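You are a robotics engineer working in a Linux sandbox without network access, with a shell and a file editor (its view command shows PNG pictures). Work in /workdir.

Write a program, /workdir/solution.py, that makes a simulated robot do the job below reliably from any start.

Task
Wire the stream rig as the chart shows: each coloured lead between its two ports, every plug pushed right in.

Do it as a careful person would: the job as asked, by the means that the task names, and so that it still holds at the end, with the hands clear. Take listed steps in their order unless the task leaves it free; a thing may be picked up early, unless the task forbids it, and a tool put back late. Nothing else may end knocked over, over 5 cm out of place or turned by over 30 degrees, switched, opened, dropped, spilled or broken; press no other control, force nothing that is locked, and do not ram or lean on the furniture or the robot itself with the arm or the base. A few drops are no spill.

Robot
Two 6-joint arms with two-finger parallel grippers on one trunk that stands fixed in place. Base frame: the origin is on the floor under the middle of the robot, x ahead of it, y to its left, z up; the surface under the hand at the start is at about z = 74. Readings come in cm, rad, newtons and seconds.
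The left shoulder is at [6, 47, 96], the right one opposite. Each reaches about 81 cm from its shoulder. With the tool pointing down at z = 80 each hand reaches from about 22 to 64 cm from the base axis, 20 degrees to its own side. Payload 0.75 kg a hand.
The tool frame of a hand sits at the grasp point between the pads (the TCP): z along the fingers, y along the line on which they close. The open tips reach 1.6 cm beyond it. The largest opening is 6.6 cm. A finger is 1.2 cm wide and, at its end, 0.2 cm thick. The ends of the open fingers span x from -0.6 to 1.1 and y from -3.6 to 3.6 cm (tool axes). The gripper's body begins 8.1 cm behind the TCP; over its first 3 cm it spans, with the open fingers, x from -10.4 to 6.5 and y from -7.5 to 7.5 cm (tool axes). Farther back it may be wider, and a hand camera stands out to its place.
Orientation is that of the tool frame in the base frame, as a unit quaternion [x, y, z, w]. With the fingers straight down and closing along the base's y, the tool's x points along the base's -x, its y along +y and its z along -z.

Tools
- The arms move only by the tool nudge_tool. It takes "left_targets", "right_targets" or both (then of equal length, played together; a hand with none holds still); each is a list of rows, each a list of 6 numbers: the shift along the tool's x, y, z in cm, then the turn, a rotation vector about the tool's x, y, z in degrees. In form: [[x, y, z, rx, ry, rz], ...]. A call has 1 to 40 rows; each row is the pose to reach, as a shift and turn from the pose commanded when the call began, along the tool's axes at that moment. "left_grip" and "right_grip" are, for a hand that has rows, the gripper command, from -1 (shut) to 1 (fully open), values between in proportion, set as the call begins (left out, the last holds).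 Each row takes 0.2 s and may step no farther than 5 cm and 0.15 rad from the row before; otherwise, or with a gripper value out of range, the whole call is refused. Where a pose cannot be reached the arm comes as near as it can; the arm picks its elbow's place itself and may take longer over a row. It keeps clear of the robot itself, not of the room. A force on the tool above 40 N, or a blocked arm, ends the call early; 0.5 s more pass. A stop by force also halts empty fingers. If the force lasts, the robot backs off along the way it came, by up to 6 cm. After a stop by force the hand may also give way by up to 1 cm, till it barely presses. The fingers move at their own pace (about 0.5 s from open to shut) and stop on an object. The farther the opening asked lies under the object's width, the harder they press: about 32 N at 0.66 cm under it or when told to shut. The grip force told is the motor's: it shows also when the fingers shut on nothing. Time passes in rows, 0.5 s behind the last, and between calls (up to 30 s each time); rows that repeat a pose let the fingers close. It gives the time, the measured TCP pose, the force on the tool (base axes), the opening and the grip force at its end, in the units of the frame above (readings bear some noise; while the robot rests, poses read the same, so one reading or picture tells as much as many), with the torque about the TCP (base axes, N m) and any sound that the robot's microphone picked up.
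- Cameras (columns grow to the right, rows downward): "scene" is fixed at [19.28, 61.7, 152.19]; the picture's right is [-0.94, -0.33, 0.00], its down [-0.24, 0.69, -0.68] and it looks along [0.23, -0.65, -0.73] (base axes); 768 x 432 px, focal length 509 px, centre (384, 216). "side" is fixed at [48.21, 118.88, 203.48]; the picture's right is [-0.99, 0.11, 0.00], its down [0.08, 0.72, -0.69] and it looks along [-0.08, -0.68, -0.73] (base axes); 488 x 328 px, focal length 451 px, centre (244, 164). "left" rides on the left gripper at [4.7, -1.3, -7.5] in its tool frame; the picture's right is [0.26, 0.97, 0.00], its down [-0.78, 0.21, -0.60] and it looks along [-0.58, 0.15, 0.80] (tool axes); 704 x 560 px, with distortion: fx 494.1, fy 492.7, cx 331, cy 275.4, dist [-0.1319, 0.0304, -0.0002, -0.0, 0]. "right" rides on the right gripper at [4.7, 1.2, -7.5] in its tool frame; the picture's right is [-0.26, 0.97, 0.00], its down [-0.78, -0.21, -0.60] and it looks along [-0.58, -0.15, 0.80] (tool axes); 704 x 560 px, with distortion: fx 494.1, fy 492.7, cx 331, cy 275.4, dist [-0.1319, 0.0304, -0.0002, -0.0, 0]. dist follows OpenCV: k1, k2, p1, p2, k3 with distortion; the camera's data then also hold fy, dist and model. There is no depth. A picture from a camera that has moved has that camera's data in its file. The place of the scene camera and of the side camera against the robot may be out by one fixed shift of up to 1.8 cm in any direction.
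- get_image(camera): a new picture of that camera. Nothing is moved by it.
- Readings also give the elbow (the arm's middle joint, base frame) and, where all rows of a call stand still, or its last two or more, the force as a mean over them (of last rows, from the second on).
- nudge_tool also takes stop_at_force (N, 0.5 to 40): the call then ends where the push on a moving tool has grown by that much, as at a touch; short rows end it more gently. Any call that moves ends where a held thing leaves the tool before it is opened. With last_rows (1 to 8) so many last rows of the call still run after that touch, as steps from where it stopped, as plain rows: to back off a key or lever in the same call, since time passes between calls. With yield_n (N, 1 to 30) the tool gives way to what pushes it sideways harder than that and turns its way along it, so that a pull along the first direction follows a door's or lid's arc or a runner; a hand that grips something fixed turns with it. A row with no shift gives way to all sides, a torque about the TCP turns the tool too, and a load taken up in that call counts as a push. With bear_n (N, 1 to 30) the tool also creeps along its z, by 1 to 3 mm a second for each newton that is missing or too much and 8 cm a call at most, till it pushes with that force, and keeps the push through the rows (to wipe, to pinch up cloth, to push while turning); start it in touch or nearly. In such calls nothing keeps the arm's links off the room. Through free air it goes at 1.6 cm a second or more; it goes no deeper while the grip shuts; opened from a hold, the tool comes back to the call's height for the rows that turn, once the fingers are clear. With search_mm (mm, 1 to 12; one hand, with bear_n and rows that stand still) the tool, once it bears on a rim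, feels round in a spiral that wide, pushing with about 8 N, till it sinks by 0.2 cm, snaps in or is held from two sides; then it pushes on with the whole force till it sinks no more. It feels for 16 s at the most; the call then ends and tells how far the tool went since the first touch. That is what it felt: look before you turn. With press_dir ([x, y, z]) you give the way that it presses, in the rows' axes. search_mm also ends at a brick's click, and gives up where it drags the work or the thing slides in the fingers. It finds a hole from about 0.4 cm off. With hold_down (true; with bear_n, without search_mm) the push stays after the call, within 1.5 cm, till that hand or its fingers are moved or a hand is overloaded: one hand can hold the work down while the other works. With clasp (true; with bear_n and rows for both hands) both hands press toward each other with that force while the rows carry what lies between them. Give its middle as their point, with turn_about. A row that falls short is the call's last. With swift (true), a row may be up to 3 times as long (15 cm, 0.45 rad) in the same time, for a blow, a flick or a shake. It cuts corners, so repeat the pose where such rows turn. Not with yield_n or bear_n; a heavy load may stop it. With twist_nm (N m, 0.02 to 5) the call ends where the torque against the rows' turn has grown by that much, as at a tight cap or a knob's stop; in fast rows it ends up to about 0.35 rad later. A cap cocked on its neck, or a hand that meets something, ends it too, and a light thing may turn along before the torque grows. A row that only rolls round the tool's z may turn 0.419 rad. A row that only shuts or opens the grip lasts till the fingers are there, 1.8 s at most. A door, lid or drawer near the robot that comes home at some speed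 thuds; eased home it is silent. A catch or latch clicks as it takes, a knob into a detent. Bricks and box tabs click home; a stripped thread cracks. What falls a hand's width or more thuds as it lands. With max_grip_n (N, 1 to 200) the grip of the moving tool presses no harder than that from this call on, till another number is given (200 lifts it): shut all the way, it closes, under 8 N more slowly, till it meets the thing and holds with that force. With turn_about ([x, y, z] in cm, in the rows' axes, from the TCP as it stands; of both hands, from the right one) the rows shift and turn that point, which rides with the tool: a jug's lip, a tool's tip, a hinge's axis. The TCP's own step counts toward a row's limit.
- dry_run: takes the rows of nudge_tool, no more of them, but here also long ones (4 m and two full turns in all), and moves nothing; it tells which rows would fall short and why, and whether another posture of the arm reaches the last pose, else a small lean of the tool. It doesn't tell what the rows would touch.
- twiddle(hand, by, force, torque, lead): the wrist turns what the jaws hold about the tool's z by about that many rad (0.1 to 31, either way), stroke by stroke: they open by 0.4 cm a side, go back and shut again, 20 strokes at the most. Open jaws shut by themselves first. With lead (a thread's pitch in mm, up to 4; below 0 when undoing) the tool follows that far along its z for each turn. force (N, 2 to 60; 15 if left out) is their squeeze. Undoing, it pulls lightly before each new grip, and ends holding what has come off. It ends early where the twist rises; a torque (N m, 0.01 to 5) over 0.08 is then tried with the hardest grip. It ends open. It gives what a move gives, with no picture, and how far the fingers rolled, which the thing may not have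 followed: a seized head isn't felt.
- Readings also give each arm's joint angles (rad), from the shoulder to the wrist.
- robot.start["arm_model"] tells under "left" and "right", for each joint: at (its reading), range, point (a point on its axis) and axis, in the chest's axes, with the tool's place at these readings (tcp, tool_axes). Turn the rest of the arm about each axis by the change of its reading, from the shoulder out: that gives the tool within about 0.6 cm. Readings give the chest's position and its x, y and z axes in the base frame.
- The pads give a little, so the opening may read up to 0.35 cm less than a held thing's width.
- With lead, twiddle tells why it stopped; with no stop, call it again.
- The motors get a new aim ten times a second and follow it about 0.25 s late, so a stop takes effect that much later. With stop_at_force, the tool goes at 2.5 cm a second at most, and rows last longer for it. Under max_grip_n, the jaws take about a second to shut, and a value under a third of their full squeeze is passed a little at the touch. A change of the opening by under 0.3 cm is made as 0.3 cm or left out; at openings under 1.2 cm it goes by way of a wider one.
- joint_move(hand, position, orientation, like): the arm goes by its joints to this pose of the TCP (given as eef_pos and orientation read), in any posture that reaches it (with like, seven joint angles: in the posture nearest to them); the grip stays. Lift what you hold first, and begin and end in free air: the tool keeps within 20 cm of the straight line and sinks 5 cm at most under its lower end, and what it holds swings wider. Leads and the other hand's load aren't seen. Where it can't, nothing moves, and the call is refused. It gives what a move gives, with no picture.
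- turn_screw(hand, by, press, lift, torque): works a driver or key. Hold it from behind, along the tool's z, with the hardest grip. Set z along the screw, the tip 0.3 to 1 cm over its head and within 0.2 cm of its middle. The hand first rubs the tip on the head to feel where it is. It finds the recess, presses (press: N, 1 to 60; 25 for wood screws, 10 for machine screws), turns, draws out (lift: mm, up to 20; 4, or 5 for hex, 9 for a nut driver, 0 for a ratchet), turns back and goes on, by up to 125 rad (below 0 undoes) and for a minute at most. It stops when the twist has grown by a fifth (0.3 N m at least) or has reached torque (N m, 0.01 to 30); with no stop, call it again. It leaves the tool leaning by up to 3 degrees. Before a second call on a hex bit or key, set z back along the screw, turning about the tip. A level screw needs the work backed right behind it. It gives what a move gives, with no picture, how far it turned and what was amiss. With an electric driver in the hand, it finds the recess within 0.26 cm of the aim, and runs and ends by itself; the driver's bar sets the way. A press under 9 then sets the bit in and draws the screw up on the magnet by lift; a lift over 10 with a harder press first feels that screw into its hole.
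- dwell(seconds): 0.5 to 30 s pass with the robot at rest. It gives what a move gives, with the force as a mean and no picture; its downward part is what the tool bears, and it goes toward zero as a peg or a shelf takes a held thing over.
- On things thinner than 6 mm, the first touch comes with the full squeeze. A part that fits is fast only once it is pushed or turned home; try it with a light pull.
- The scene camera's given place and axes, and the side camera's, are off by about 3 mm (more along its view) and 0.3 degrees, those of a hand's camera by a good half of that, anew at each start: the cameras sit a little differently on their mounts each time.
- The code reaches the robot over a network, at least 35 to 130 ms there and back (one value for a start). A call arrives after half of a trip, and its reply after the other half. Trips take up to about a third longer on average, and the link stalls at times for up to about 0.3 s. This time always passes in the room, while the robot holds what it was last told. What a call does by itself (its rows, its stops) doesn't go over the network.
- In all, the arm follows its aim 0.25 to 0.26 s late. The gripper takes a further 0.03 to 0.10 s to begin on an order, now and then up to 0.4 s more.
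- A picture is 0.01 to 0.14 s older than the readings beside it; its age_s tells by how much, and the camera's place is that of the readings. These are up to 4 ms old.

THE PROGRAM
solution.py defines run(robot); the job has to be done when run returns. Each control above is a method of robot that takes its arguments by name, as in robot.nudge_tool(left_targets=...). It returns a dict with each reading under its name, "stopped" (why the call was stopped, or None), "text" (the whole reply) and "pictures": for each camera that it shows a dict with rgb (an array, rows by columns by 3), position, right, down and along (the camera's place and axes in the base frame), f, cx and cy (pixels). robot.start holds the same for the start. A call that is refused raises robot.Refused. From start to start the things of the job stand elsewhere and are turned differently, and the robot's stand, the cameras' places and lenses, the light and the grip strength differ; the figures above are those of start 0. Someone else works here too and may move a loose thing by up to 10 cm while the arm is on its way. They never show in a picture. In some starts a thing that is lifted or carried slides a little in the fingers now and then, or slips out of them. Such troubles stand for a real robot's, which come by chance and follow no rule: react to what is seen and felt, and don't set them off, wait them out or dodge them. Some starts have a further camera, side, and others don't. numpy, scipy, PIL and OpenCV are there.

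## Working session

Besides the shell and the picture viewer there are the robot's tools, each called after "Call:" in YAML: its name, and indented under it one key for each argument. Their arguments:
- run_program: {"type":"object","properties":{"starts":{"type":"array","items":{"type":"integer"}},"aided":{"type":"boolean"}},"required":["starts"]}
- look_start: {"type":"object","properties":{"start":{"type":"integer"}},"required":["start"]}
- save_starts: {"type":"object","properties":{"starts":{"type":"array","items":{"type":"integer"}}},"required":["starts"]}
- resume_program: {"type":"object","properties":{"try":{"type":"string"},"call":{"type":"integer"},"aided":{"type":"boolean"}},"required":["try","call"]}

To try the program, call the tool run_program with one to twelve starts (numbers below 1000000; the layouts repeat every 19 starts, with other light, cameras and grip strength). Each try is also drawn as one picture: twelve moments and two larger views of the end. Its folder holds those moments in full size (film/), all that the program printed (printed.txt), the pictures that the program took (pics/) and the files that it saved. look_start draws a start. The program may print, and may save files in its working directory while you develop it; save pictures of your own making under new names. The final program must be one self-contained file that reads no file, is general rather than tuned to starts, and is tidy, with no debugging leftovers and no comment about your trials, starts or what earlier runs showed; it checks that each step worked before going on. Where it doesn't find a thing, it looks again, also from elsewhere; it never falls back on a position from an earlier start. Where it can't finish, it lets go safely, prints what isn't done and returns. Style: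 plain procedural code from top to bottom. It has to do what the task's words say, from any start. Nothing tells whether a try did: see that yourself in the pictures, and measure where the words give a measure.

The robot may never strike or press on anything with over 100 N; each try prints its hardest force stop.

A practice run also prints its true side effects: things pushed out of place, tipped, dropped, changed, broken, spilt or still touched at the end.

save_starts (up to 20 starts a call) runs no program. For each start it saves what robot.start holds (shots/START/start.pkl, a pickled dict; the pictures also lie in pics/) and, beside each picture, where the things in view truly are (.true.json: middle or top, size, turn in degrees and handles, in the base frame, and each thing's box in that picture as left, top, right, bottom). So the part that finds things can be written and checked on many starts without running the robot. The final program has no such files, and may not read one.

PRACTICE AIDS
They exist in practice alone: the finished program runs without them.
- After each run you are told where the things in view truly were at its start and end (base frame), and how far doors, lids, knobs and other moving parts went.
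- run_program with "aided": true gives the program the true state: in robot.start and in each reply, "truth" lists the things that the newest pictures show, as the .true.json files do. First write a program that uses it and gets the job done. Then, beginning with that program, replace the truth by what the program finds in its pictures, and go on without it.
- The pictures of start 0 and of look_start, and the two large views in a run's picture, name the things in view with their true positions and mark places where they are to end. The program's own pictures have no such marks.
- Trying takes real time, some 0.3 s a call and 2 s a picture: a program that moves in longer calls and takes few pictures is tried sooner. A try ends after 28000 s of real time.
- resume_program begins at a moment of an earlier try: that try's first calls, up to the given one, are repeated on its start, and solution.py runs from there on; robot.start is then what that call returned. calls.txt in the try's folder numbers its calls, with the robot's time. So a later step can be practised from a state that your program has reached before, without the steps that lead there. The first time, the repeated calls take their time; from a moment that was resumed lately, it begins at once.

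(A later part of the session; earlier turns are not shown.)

```bash
cd /workdir; ls; ls dev runs; cat dev/core.py
```

```text
dev
pics
runs
shots
solution.py
start0
view
dev:
__pycache__
ba0.pkl
cal4.pkl
cal8.pkl
core.py
fing.py
letters.pkl
lib.py
m_003_start0.pkl
meas.py
mont.py
p_003_start0.pkl
sfm.py
sfm2.py
t_cal.py
t_ik.py
t_loc.py
tex0.png
tex1.png
tex2.png
words.py
words2.py

runs:
002_start0
003_start0
003_start12
004_start16
005_start4
005_start8
import cv2
import numpy as np
from PIL import Image, ImageDraw, ImageFont
from scipy.spatial.transform import Rotation

PORT_Z, TOP_Z, DEPTH, WALL_X = 3.6, 6.6, 10.6, 11.0
PITCH, BOX_GAP, RIG_WIDTH = 4.4, 1.0, 75.4
BOXES = [("CONSOLE", 8.05, 9.4, (170, 170, 160), ("LAN", "VIDEO")),
         ("CAPTURE", 8.04, 9.4, (76, 78, 80), ("VIDEO", "USB")),
         ("ROUTER", 8.09, 9.4, (40, 62, 88), ("LAN 1", "LAN 2")),
         ("MINI PC", 9.01, 13.8, (42, 42, 42), ("LAN", "USB 1", "USB 2")),
         ("INTERFACE", 11.66, 13.8, (52, 78, 64), ("USB", "MIC", "PHONES")),
         ("PREAMP", 5.85, 6.8, (165, 148, 105), ("OUT",)),
         ("PHONES AMP", 5.78, 6.8, (78, 48, 34), ("IN",))]
LABEL_WIDTH = {"LAN": 2.84, "USB": 2.84, "MIC": 2.48, "OUT": 2.81, "IN": 1.4}
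LETTERS = {"A": (1.05, -.024, 1.0), "B": (1.05, -.009, .895), "C": (1.05, -.009, .954), "D": (1.05, .002, .886),
           "E": (.969, .004, .815), "F": (.888, .03, .773), "H": (1.05, -.03, .872), "I": (.404, -.015, .211),
           "L": (.888, .008, .746), "M": (1.211, -.016, 1.018), "N": (1.05, -.017, .872), "O": (1.131, -.026, 1.018),
           "P": (.969, .004, .846), "R": (1.05, .01, .898), "S": (.969, -.029, .893), "T": (.888, -.005, .869),
           "U": (1.05, -.019, .879), "V": (.969, -.009, .91), "1": (.808, -.114, .474), "2": (.808, -.046, .711),
           " ": (.404, 0, 0)}
HOLES = {"LAN": (1.29, 0.91), "VIDEO": (1.52, 0.56), "USB": (1.33, 0.56), "JACK": (0.73, 0.73)}
TEXELS = 40
LENS = np.array([[494.0, 0, 380], [0, 494, 310], [0, 0, 1]])
SIZE = (800, 620)
PIXEL_RAYS = np.dstack([*np.meshgrid((np.arange(SIZE[0]) - 380) / 494, (np.arange(SIZE[1]) - 310) / 494),
                        np.ones(SIZE[::-1])]).astype(np.float32)
FINGER = np.array([[-2.94, .73, -6], [-.26, 0, 1.52], [.76, 0, 1.52], [.71, .19, 1.63], [2.04, 3, -5], [-2.94, 5, -6]])
KNUCKLE = np.array([[2.07, 0, -5], [2.07, 6, -5], [-2.94, 6, -6], [-2.94, .73, -6]])


def turn(vector):
    return Rotation.from_rotvec(vector).as_matrix()


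def frame(rotation=np.eye(3), position=(0, 0, 0)):
    pose = np.eye(4)
    pose[:3, :3], pose[:3, 3] = rotation, position
    return pose


def apply(pose, points):
    return np.asarray(points) @ pose[:3, :3].T + pose[:3, 3]


def inverse(pose):
    return frame(pose[:3, :3].T, -pose[:3, :3].T @ pose[:3, 3])


def shifted(pose, step):
    return frame(turn(step[3:]) @ pose[:3, :3], pose[:3, 3] + step[:3])


def step_between(start, goal):
    return np.r_[goal[:3, 3] - start[:3, 3], Rotation.from_matrix(goal[:3, :3] @ start[:3, :3].T).as_rotvec()]


def project(camera, points):
    local = (np.asarray(points) - camera[:3, 3]) @ camera[:3, :3]
    return local[..., :2] / np.maximum(local[..., 2:], 0.05) * LENS[0, 0] + LENS[:2, 2]


MOUNT = {"left": frame(Rotation.from_euler("ZYX", [75.12, 0, -36.62], degrees=True).as_matrix(), [4.71, -1.25, -7.57]),
         "right": frame(Rotation.from_euler("ZYX", [104.85, 0, -36.62], degrees=True).as_matrix(), [4.71, 1.26, -7.46])}


def stamp(sheet, shape, y, height, width, tall, colour):
    """Paints a 0..1 shape, stretched to width x tall cm, on a sheet about the point (y, height)."""
    scale = np.array([width / shape.shape[1], tall / shape.shape[0]]) * TEXELS
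    centre = np.array([40 - y, height]) * TEXELS
    corner = np.floor(centre - scale * shape.shape[::-1] / 2).astype(int) - 2
    size = np.ceil(scale * shape.shape[::-1]).astype(int) + 5
    soft = cv2.GaussianBlur(np.pad(shape, 20), (0, 0), 0.4 / scale[0], sigmaY=0.4 / scale[1])
    offset = centre - corner - scale * (np.array(soft.shape[::-1]) - 1) / 2
    alpha = cv2.warpAffine(soft, np.c_[np.diag(scale), offset], tuple(size))[..., None]
    area = sheet[corner[1]:corner[1] + size[1], corner[0]:corner[0] + size[0]]
    area += alpha * (np.float32(colour) - area)


def write(sheet, word, y, height, width, colour):
    cap = width / sum(LETTERS[letter][0] for letter in word)
    edge, middles = y + width / 2, []
    for letter in word:
        advance, offset, ink = LETTERS[letter]
        if ink:
            canvas = Image.new("L", (300, 300))
            ImageDraw.Draw(canvas).text((20, 20), letter, fill=255, font=ImageFont.load_default(200), stroke_width=6)
            middles.append(edge - (advance / 2 + offset) * cap)
            stamp(sheet, np.float32(canvas.crop(canvas.getbbox())) / 255, middles[-1], height, ink * cap, 1.03 * cap, colour)
        edge -= advance * cap
    return middles


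def draw_rig():
    front = np.full((12 * TEXELS, 80 * TEXELS, 3), 28, np.float32)
    top = front.copy()
    slab = np.ones((200, 800), np.float32)
    disc = cv2.circle(np.zeros((201, 201), np.float32), (100, 100), 100, 1, -1)
    ports, marks, edge = [], [], RIG_WIDTH / 2
    stamp(front, slab, 0, 0.8, 79.0, 1.0, (50, 32, 22))
    for name, name_width, width, colour, labels in BOXES:
        y = edge - width / 2
        edge -= width + BOX_GAP
        ink = (25, 25, 22) if sum(colour) > 400 else (175, 175, 165)
        stamp(front, slab, y, 4.4, width, 6.2, colour)
        stamp(top, slab, y, 0.2 + DEPTH / 2, width, DEPTH + 0.2, colour)
        top[:, :, :] = top
        for k in range(5):
            stamp(top, slab, y, 0.3 + 7.01 + 0.648 * k, 0.73 * width, 0.24, (22, 22, 20))
        marks += [(8.3, y + side * 0.365 * width, TOP_Z, 1.0, 1.8) for side in (-1, 1)]
        marks += [(4.54, m, TOP_Z, 0.9, 1.0) for m in mirrored(top, name, y, 4.54, name_width, ink)]
        for k, label in enumerate(labels):
            at = y - (k - (len(labels) - 1) / 2) * PITCH
            kind = label.split()[0] if label.split()[0] in HOLES else "JACK"
            ports.append({"name": f"{name} {label}", "kind": kind, "y": at})
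            (wide, tall), shape = HOLES[kind], disc if kind == "JACK" else slab
            stamp(front, shape, at, 0.3 + PORT_Z, wide + 0.14, tall + 0.14, (125, 125, 120))
            stamp(front, shape, at, 0.3 + PORT_Z, wide, tall, (28, 28, 28))
            marks.append((0, at, PORT_Z, wide / 2 + 0.25, tall / 2 + 0.25))
            size = LABEL_WIDTH.get(label, 3.69)
            marks += [(0, m, PORT_Z + 2.067, 0.6, 0.68) for m in mirrored(front, label, at, PORT_Z + 2.067, size, ink)]
            marks += [(1.155, m, TOP_Z, 0.6, 0.7) for m in mirrored(top, label, at, 1.155, size, ink)]
    return front, top, ports, np.array(marks)


def mirrored(sheet, word, y, height, width, colour):
    return write(sheet[::-1], word, y, (len(sheet) - 1) / TEXELS - 0.3 - height, width, colour)


FRONT, TOP, PORTS, MARKS = draw_rig()


def plane_points(camera, axis, level, rays=PIXEL_RAYS):
    """Where the pixels' rays meet the plane on which a coordinate has the given level."""
    rays = rays @ np.float32(camera[:3, :3].T)
    reach = np.float32(level - camera[axis, 3]) / (rays[..., axis] + np.float32(1e-9))
    return np.float32(camera[:3, 3]) + rays * np.where(reach > 0, np.minimum(reach, 1e3), 1e3)[..., None]


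def render_rig(camera, rays=PIXEL_RAYS, blur=1.0):
    picture, seen = np.zeros(rays.shape, np.float32), np.zeros(rays.shape[:2], bool)
    distance = np.hypot(camera[0, 3], camera[2, 3] - TOP_Z) * 1.15
    for sheet, axis, level, span in ((TOP, 2, TOP_Z, DEPTH), (FRONT, 0, 0, TOP_Z)):
        facing = (camera[axis, 3] - level) * (1 if axis else -1) / distance
        if facing < 0.05:
            continue
        points = plane_points(camera, axis, level, rays)
        along, across = points[..., 2 - axis], points[..., 1]
        inside = (along > 0) & (along < span) & (abs(across) < RIG_WIDTH / 2)
        sigma = 0.7 * blur * TEXELS * distance / LENS[0, 0]
        soft = cv2.GaussianBlur(sheet, (0, 0), sigma, sigmaY=sigma / max(facing, 0.25))
        picture[inside] = cv2.remap(soft, (40 - across) * TEXELS, (along + 0.3) * TEXELS, cv2.INTER_LINEAR)[inside]
        seen |= inside
    return picture, seen


def finger_mask(hand, opening, margin):
    mask = np.zeros(SIZE[::-1], np.uint8)
    for side in (-1, 1):
        for part in (FINGER, KNUCKLE):
            outline = project(MOUNT[hand], (part + [0, opening / 2, 0]) * [1, side, 1])
            cv2.fillPoly(mask, [cv2.convexHull(np.int32(np.round(outline)))], 1)
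    return cv2.dilate(mask, cv2.getStructuringElement(cv2.MORPH_ELLIPSE, (2 * margin + 1,) * 2)) > 0


def develop(picture, hand, opening):
    lens = np.array([[picture["f"], 0, picture["cx"]], [0, picture["fy"], picture["cy"]], [0, 0, 1]])
    maps = cv2.initUndistortRectifyMap(lens, np.array(picture["dist"], float), None, LENS, SIZE, cv2.CV_32FC1)
    rgb = cv2.remap(np.float32(picture["rgb"]), *maps, cv2.INTER_CUBIC)
    inside = cv2.remap(np.ones(picture["rgb"].shape[:2], np.uint8), *maps, cv2.INTER_NEAREST)
    inside = cv2.erode(inside, np.ones((5, 5), np.uint8)) > 0
    axes = Rotation.from_matrix(np.c_[picture["right"], picture["down"], picture["along"]]).as_matrix()
    return {"rgb": rgb, "grey": cv2.GaussianBlur(rgb.mean(2), (0, 0), 0.7), "hand": hand, "opening": opening,
            "free": inside & ~finger_mask(hand, opening, 9), "read": frame(axes, picture["position"])}


def match_marks(view, camera, reach):
    drawn, seen = render_rig(camera)
    drawn, usable = drawn.mean(2), seen & view["free"]
    points, pixels = [], []
    for x, y, z, wide, tall in MARKS:
        up = np.array([1, 0, 0] if x else [0, 0, 1])
        corners = project(camera, [np.array([x, y + a * wide, z]) + b * tall * up for a, b in ((-1, -1), (1, -1), (1, 1), (-1, 1))])
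        low, high = np.int32(corners.min(0)), np.int32(corners.max(0)) + 2
        if (low < reach).any() or (high + reach > SIZE).any() or cv2.contourArea(np.float32(corners)) < 90:
            continue
        window = np.s_[low[1]:high[1], low[0]:high[0]]
        shape = cv2.fillPoly(np.zeros(usable[window].shape, np.uint8), [np.int32(np.round(corners - low))], 1)
        mask = shape * usable[window]
        if mask.sum() < 0.7 * shape.sum() or drawn[window][mask > 0].std() < 3:
            continue
        scores = cv2.matchTemplate(view["grey"][low[1] - reach:high[1] + reach, low[0] - reach:high[0] + reach],
                                   drawn[window], cv2.TM_CCOEFF_NORMED, mask=mask)
        scores = np.nan_to_num(scores, nan=0, posinf=0, neginf=0)
        row, column = np.unravel_index(scores.argmax(), scores.shape)
        if scores[row, column] < 0.72 or not (0 < row < 2 * reach and 0 < column < 2 * reach):
            continue
        fine = [(a - c) / (2 * (a - 2 * b + c) - 1e-9) for a, b, c in
                (scores[row, column - 1:column + 2], scores[row - 1:row + 2, column])]
        points.append((x, y, z))
        pixels.append(project(camera, (x, y, z)) + [column - reach, row - reach] + fine)
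    return np.reshape(points, (-1, 3)), np.reshape(pixels, (-1, 2))


def fit_camera(guess, spread, camera, points, pixels, tolerances):
    stiffness = np.linalg.inv(spread)
    for tolerance in tolerances:
        now = project(camera, points)
        slopes = np.stack([(project(shifted(camera, 1e-4 * e), points) - now).ravel() / 1e-4 for e in np.eye(6)], 1)
        misses = np.linalg.norm(pixels - now, axis=1)
        weights = np.repeat(1 / (1 + (misses / tolerance) ** 2) ** 2, 2) / 0.6 ** 2
        evidence = slopes.T @ (slopes * weights[:, None])
        pull = slopes.T @ (weights * (pixels - now).ravel()) - stiffness @ step_between(guess, camera)
        camera = shifted(camera, np.linalg.solve(evidence + stiffness, pull))
    return camera, evidence, np.linalg.norm(pixels - project(camera, points), axis=1)


def rough_camera(view, guess, reach):
    """Turns the camera so that the drawn rig, seen coarsely, lies on the pictured one."""
    small = cv2.resize(view["rgb"], None, fx=0.2, fy=0.2, interpolation=cv2.INTER_AREA)
    free = cv2.resize(np.float32(view["free"]), None, fx=0.2, fy=0.2, interpolation=cv2.INTER_AREA) > 0.99
    pad = reach // 5
    rays = np.dstack([*np.meshgrid((np.arange(-pad, 160 + pad) * 5 + 2 - 380) / 494, (np.arange(-pad, 124 + pad) * 5 + 2 - 310) / 494)])
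    rays = np.float32(np.dstack([rays, np.ones(rays.shape[:2])]))

    def features(rgb):
        log = np.log(np.maximum(rgb, 0) + 12)
        return [log.mean(2), 3 * (log[..., 0] - log[..., 2]), 5 * (log[..., 1] - log.mean(2))]

    def slide(a, b):
        return cv2.matchTemplate(np.float32(a), np.float32(b), cv2.TM_CCORR)
    drawn, seen = render_rig(guess, rays, 4)
    count = slide(seen, free) + 1e-3
    cross = first = second = 0
    for a, b in zip(features(drawn), features(small)):
        a, b = (a - a[seen].mean()) * seen, (b - b[free].mean()) * free
        sum_a, sum_b = slide(a, free), slide(seen, b)
        cross += slide(a, b) - sum_a * sum_b / count
        first += slide(a * a, free) - sum_a ** 2 / count
        second += slide(seen, b * b) - sum_b ** 2 / count
    scores = cross / np.sqrt(np.maximum(first * second, 1)) * np.minimum(count / (0.5 * count.max()), 1)
    row, column = np.unravel_index(scores.argmax(), scores.shape)
    shift = np.array([column - pad, row - pad]) * 5.0
    middle = np.mean(np.nonzero(seen[row:row + 124, column:column + 160] & free), 1)[::-1] * 5
    ray = np.r_[(middle + shift - LENS[:2, 2]) / 494, 1]
    points = plane_points(guess, 0, 1.0, np.float32(ray[None]))
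    depth = np.linalg.norm(points[0] - guess[:3, 3]) / np.linalg.norm(ray)
    return shifted(guess, np.r_[guess[:3, :3] @ np.r_[shift / 494 * depth, 0], 0, 0, 0]), scores.max()


def locate(view, guess, spread, camera=None, reaches=(14, 5)):
    camera = guess if camera is None else camera
    for reach in reaches:
        points, pixels = match_marks(view, camera, reach)
        if len(points) < 2:
            return camera, np.zeros((6, 6)), np.zeros(0)
        camera, evidence, misses = fit_camera(guess, spread, camera, points, pixels, np.geomspace(2 * reach, max(1.5, reach / 4), 8))
    return camera, evidence, misses


JOINTS = [0, 1, 3, 4, 5, 6]
DOWN = np.diag([-1.0, 1.0, -1.0])


def attitude(tilt, yaw=0.0):
    """The hand's orientation: fingers down, then swung forward by tilt and turned about the vertical by yaw."""
    return turn([0, 0, yaw]) @ turn([0, -tilt, 0]) @ DOWN


def load_arm(start, hand):
    model, chest = start["arm_model"][hand], frame(np.transpose(start["chest axes"]), start["chest position"])
    axes = np.array(model["axis"])[JOINTS] @ chest[:3, :3].T
    return {"at": np.array(model["at"])[JOINTS], "range": np.array(model["range"])[JOINTS],
            "points": apply(chest, np.array(model["point"])[JOINTS]), "axes": axes / np.linalg.norm(axes, axis=1)[:, None],
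            "tool": chest @ frame(Rotation.from_matrix(np.transpose(model["tool_axes"])).as_matrix(), model["tcp"])}


def forward(arm, angles):
    """The tool's pose at these joint angles, the joints' places, and the tool's motion for a turn of each joint."""
    pose, points, axes = np.eye(4), [], []
    for point, axis, rotation in zip(arm["points"], arm["axes"], turn(arm["axes"] * (angles - arm["at"])[:, None])):
        points.append(apply(pose, point))
        axes.append(pose[:3, :3] @ axis)
        pose = pose @ frame(rotation, point - rotation @ point)
    pose = pose @ arm["tool"]
    return pose, np.array(points), np.vstack([np.cross(axes, pose[:3, 3] - np.array(points)).T, np.transpose(axes)])
```

```bash
cd /workdir; cat dev/lib.py; cat solution.py; cat dev/t_cal.py; cat dev/mont.py
```

```text
import numpy as np, time, os, pickle, sys
from scipy.spatial.transform import Rotation as Rot
DOWN = np.diag([-1.0, 1.0, -1.0])
def rv(x,y,z): return Rot.from_rotvec(np.radians([x,y,z])).as_matrix()
def ori(tilt=0,yaw=0,roll=0): return rv(0,0,yaw)@rv(roll,0,0)@rv(0,-tilt,0)@DOWN
def pose(r, h):
    return np.array(r[h+'_eef_pos']), Rot.from_quat(r[h+'_orientation']).as_matrix()
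class Bot:
    def __init__(s,robot):
        s.robot=robot; s.r=robot.start; s.log=[]
    def rows(s,h,p,R,step=3.0,turn=0.12):
        p0,R0=pose(s.r,h)
        d=R0.T@(np.array(p)-p0); w=Rot.from_matrix(R0.T@R).as_rotvec()
        n=int(max(1,np.ceil(np.linalg.norm(d)/step),np.ceil(np.linalg.norm(w)/turn)))
        return [list(map(float,np.r_[d*k/n,np.degrees(w)*k/n])) for k in range(1,n+1)]
    def show(s,h,tag=''):
        r=s.r
        print(tag,h,r[h+'_eef_pos'],'F',r[h+'_contact_force'],'T',r[h+'_ft_torque'],'w',r[h+'_width'],r[h+'_grasp_force'],'t',r['clock'],r['stopped'],
              [l for l in r['text'].split('\n') if not l.startswith(('left','right','chest','clock'))])
    def nudge(s,h,rows,**kw):
        if 'grip' in kw: kw[h+'_grip']=kw.pop('grip')
        s.r=s.robot.nudge_tool(**{h+'_targets':rows},**kw)
        s.show(h)
        return s.r
    def go(s,h,p,R,n=1,step=3.0,**kw):
        for k in range(n): s.nudge(h,s.rows(h,p,R,step),**kw)
    def pic(s,c,tag=''):
        q=s.robot.get_image(camera=c)
        e=dict(cam=c,tag=tag,pic=q['pictures'][c],truth=q.get('truth'),r={k:v for k,v in s.r.items() if k not in('pictures','truth')})
        s.log.append(e); return e
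    def save(s):
        pickle.dump(s.log,open('log.pkl','wb'))
import sys; sys.path.insert(0,'/workdir/dev')
from lib import *
np.set_printoptions(precision=2,suppress=True,linewidth=200)
def run(robot):
    b=Bot(robot); b.show=lambda *a:None
    b.go('right',[28,-35,100],DOWN); b.go('left',[28,35,100],DOWN)
    rng=np.random.default_rng(1)
    for h,s in (('left',1),('right',-1)):
        for y,t in ((34,5),(28,10),(22,15),(16,25),(10,35),(4,45),(-2,50),(4,35),(12,45),(20,25),(28,0),(18,5),(8,30)):
            for k in range(2):
                p=[rng.uniform(33,42),s*y,rng.uniform(84,90)]; R=ori(t,s*rng.uniform(-25,10) if y<25 else 0)
                b.go(h,p,R,n=1); b.nudge(h,[[0]*6]); b.pic(h,'cal')
        if h=='left':
            for P,t in (([43,8,84],40),([43,30,84],10)):
                R=ori(t); b.go(h,P,R,n=2); p0,R0=pose(b.r,h); c=np.zeros(3)
                def st(d,rows=None):
                    nonlocal c
                    d=np.array(d,float); c=c+d
                    rr=[list(R.T@(d+np.array(o)))+[0,0,0] for o in (rows or [[0,0,0]])]
                    b.nudge(h,rr); p,R1=pose(b.r,h)
                    print('cmd',c,'got',p-p0,'err',p-p0-c,'rot',np.degrees(Rot.from_matrix(R1@R0.T).as_rotvec()),'F',np.array(b.r[h+'_contact_force']))
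                for ax in (1,2):
                    print('axis',ax)
                    for sg in [1]*4+[-1]*8+[1]*4: st(np.eye(3)[ax]*0.1*sg)
                print('dither')
                for k in range(8): st(rng.uniform(-.2,.2,3),[np.array([1,1,1])*a for a in(.6,-.5,.4,-.3,.2,-.1,0)])
                print('reapproach')
                for k in range(8): st(rng.uniform(-.2,.2,3),[[-1.5,0,0],[-1.5,0,0],[-1,0,0],[-.5,0,0],[0,0,0]])
                print('rest')
                for k in range(3): st([0,0,0],[[0,0,0]]*4)
        b.go(h,[28,35*s,100],DOWN)
    b.save()
import sys,pickle,time; sys.path.insert(0,'/workdir/dev')
from core import *
np.set_printoptions(precision=2,suppress=True,linewidth=200)
for run,s,rig in(('005_start4',4,[53.5,0,74]),('005_start8',8,[49.5,-2,74])):
    L=pickle.load(open(f'runs/{run}/log.pkl','rb')); out=[]
    for e in L:
        h=e['cam']; v=develop(e['pic'],h,6.6); g=inverse(frame(np.eye(3),rig))@v['read']
        c,sc=rough_camera(v,g,100)
        cam,ev,ms=locate(v,c,np.diag([3,3,3,.1,.1,.1])**2,reaches=(20,10,4))
        q=np.array(e['r'][h+'_joint angles'])[JOINTS]
        d=step_between(g@inverse(MOUNT[h]),cam@inverse(MOUNT[h]))
        sd=np.sqrt(np.diag(np.linalg.inv(ev+1e-9*np.eye(6))))
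        print(h,len(ms),'%.2f'%np.median(ms),q,d[:3],np.degrees(d[3:]),sd[:3].max().round(3))
        out.append((h,q,v['read'],cam,ev,len(ms)))
    pickle.dump(out,open(f'dev/cal{s}.pkl','wb'))
import sys, cv2, numpy as np
def mont(ims, cols, out, scale=1):
    h=max(i.shape[0] for i in ims); w=max(i.shape[1] for i in ims)
    rows=(len(ims)+cols-1)//cols
    M=np.zeros((rows*h,cols*w,3),np.uint8)
    for k,i in enumerate(ims):
        if i.ndim==2: i=np.dstack([i]*3)
        M[k//cols*h:k//cols*h+i.shape[0],k%cols*w:k%cols*w+i.shape[1]]=i
    if scale!=1: M=cv2.resize(M,None,fx=scale,fy=scale,interpolation=cv2.INTER_AREA if scale<1 else cv2.INTER_CUBIC)
    cv2.imwrite(out,M)
if __name__=='__main__':
    out=sys.argv[1]; cols=int(sys.argv[2]); sc=float(sys.argv[3])
    mont([cv2.imread(f) for f in sys.argv[4:]],cols,out,sc)
```

View /workdir/start0/pics/000_scene.png

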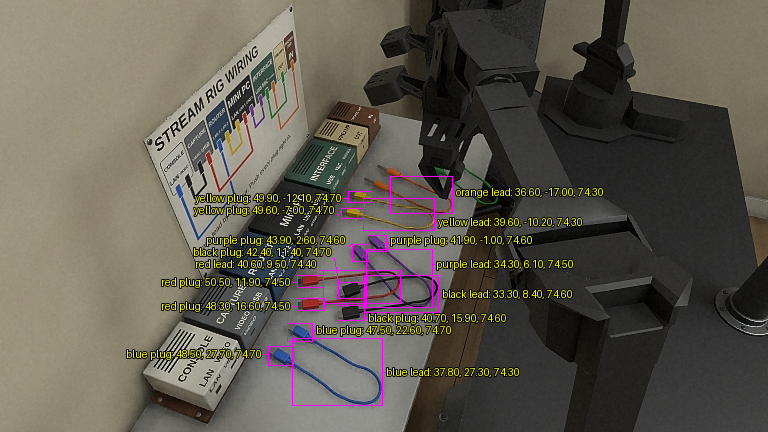

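```bash
cd /workdir; python3 dev/mont.py view/a.png 2 1 start0/pics/000_left.png start0/pics/000_right.png; ls runs/003_start0/pics | head -50; ls shots/0 shots/0/pics; cat shots/0/pics/*scene*.true.json | head -c 3000
```

```text
000_left.json
000_left.png
000_right.json
000_right.png
000_scene.json
000_scene.png
000_side.json
000_side.png
004_scene.json
004_scene.png
006_left.json
006_left.png
008_left.json
008_left.png
010_left.json
010_left.png
013_left.json
013_left.png
015_left.json
015_left.png
017_left.json
017_left.png
019_left.json
019_left.png
021_left.json
021_left.png
024_left.json
024_left.png
026_left.json
026_left.png
028_left.json
028_left.png
030_left.json
030_left.png
033_left.json
033_left.png
035_left.json
035_left.png
037_left.json
037_left.png
039_left.json
039_left.png
042_left.json
042_left.png
046_right.json
046_right.png
048_right.json
048_right.png
050_right.json
050_right.png
shots/0:
pics
start.pkl

shots/0/pics:
000_left.json
000_left.png
000_left.true.json
000_right.json
000_right.png
000_right.true.json
000_scene.json
000_scene.png
000_scene.true.json
000_side.json
000_side.png
000_side.true.json
{"time_s": 0.0, "things": [{"name": "blue lead", "centre": [37.8, 27.3, 74.3], "corners": [[31.4, 26.5, 74.2], [45.2, 23.1, 74.7], [46.3, 28.2, 74.7], [32.0, 30.1, 74.2]], "top_z": 74.7, "box": [292, 338, 382, 405]}, {"name": "blue plug", "centre": [48.5, 27.7, 74.7], "size": [1.5, 1.4, 4.8], "yaw": -102.0, "tilt": 90, "foot_top_z": [74.0, 75.4], "box": [268, 346, 293, 365]}, {"name": "blue plug", "centre": [47.5, 22.6, 74.7], "size": [1.5, 1.4, 4.8], "yaw": -102.0, "tilt": 90, "foot_top_z": [74.0, 75.4], "box": [287, 323, 312, 341]}, {"name": "red lead", "centre": [40.6, 9.5, 74.4], "corners": [[34.8, 8.7, 74.6], [36.3, 4.9, 74.2], [48.5, 10.8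, 74.6], [46.3, 15.5, 74.5]], "top_z": 74.7, "box": [323, 270, 400, 303]}, {"name": "red plug", "centre": [48.3, 16.6, 74.5], "size": [1.7, 1.1, 4.8], "yaw": -61.0, "tilt": 90, "foot_top_z": [74.0, 75.1], "box": [297, 298, 324, 310]}, {"name": "red plug", "centre": [50.5, 11.9, 74.5], "size": [1.7, 1.1, 4.8], "yaw": -60.0, "tilt": 90, "foot_top_z": [74.0, 75.1], "box": [297, 275, 323, 287]}, {"name": "black lead", "centre": [33.3, 8.4, 74.6], "corners": [[27.6, 7.2, 74.7], [29.7, 3.6, 74.2], [40.6, 10.0, 74.9], [38.7, 14.7, 74.6]], "top_z": 74.9, "box": [364, 275, 438, 312]}, {"name": "black plug", "centre": [40.7, 15.9, 74.6], "size": [2.1, 1.2, 4.8], "yaw": -58.0, "tilt": 90, "foot_top_z": [74.0, 75.2], "box": [337, 305, 364, 320]}, {"name": "black plug", "centre": [42.4, 11.4, 74.7], "size": [2.1, 1.2, 4.8], "yaw": -51.0, "tilt": 86, "foot_top_z": [73.9, 75.5], "box": [338, 282, 364, 298]}, {"name": "purple lead", "centre": [34.3, 6.1, 74.5], "corners": [[28.3, 7.2, 74.4], [39.8, 0.1, 74.6], [42.1, 4.0, 74.8], [29.9, 10.3, 74.2]], "top_z": 74.8, "box": [366, 249, 432, 307]}, {"name": "purple plug", "centre": [43.9, 2.6, 74.6], "size": [1.7, 1.1, 4.8], "yaw": -126.0, "tilt": 87, "foot_top_z": [74.0, 75.3], "box": [352, 244, 369, 261]}, {"name": "purple plug", "centre": [41.9, -1.0, 74.6], "size": [1.7, 1.1, 4.8], "yaw": -119.0, "tilt": 89, "foot_top_z": [74.0, 75.2], "box": [367, 235, 386, 251]}, {"name": "yellow lead", "centre": [39.6, -10.2, 74.3], "corners": [[33.6, -9.0, 74.2], [33.9, -12.6, 74.2], [47.6, -12.3, 74.7], [47.3, -7.1, 74.7]], "top_z": 74.7, "box": [363, 198, 434, 230]}, {"name": "yellow plug", "centre": [49.6, -7.0, 74.7], "size": [1.5, 1.4, 4.8], "yaw": -87.0, "tilt": 90, "foot_top_z": [74.0, 75.4], "box": [341, 208, 363, 218]}, {"name": "yellow plug",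 "centre": [49.9, -12.1, 74.7], "size": [1.5, 1.4, 4.8], "yaw": -87.0, "tilt": 90, "foot_top_z": [74.0, 75.4], "box": [348, 191, 371, 202]}, {"name": "orange lead", "centre": [36.6, -17.0, 74.3], "corners": [[30.8, -17.8, 74.2], [42.9, -21.2, 74.7], [44.2, -16.2, 74.7], [31.5, -14.2, 74.2]], "top_z": 74.7, "box": [390, 176, 452, 213]}]}
```

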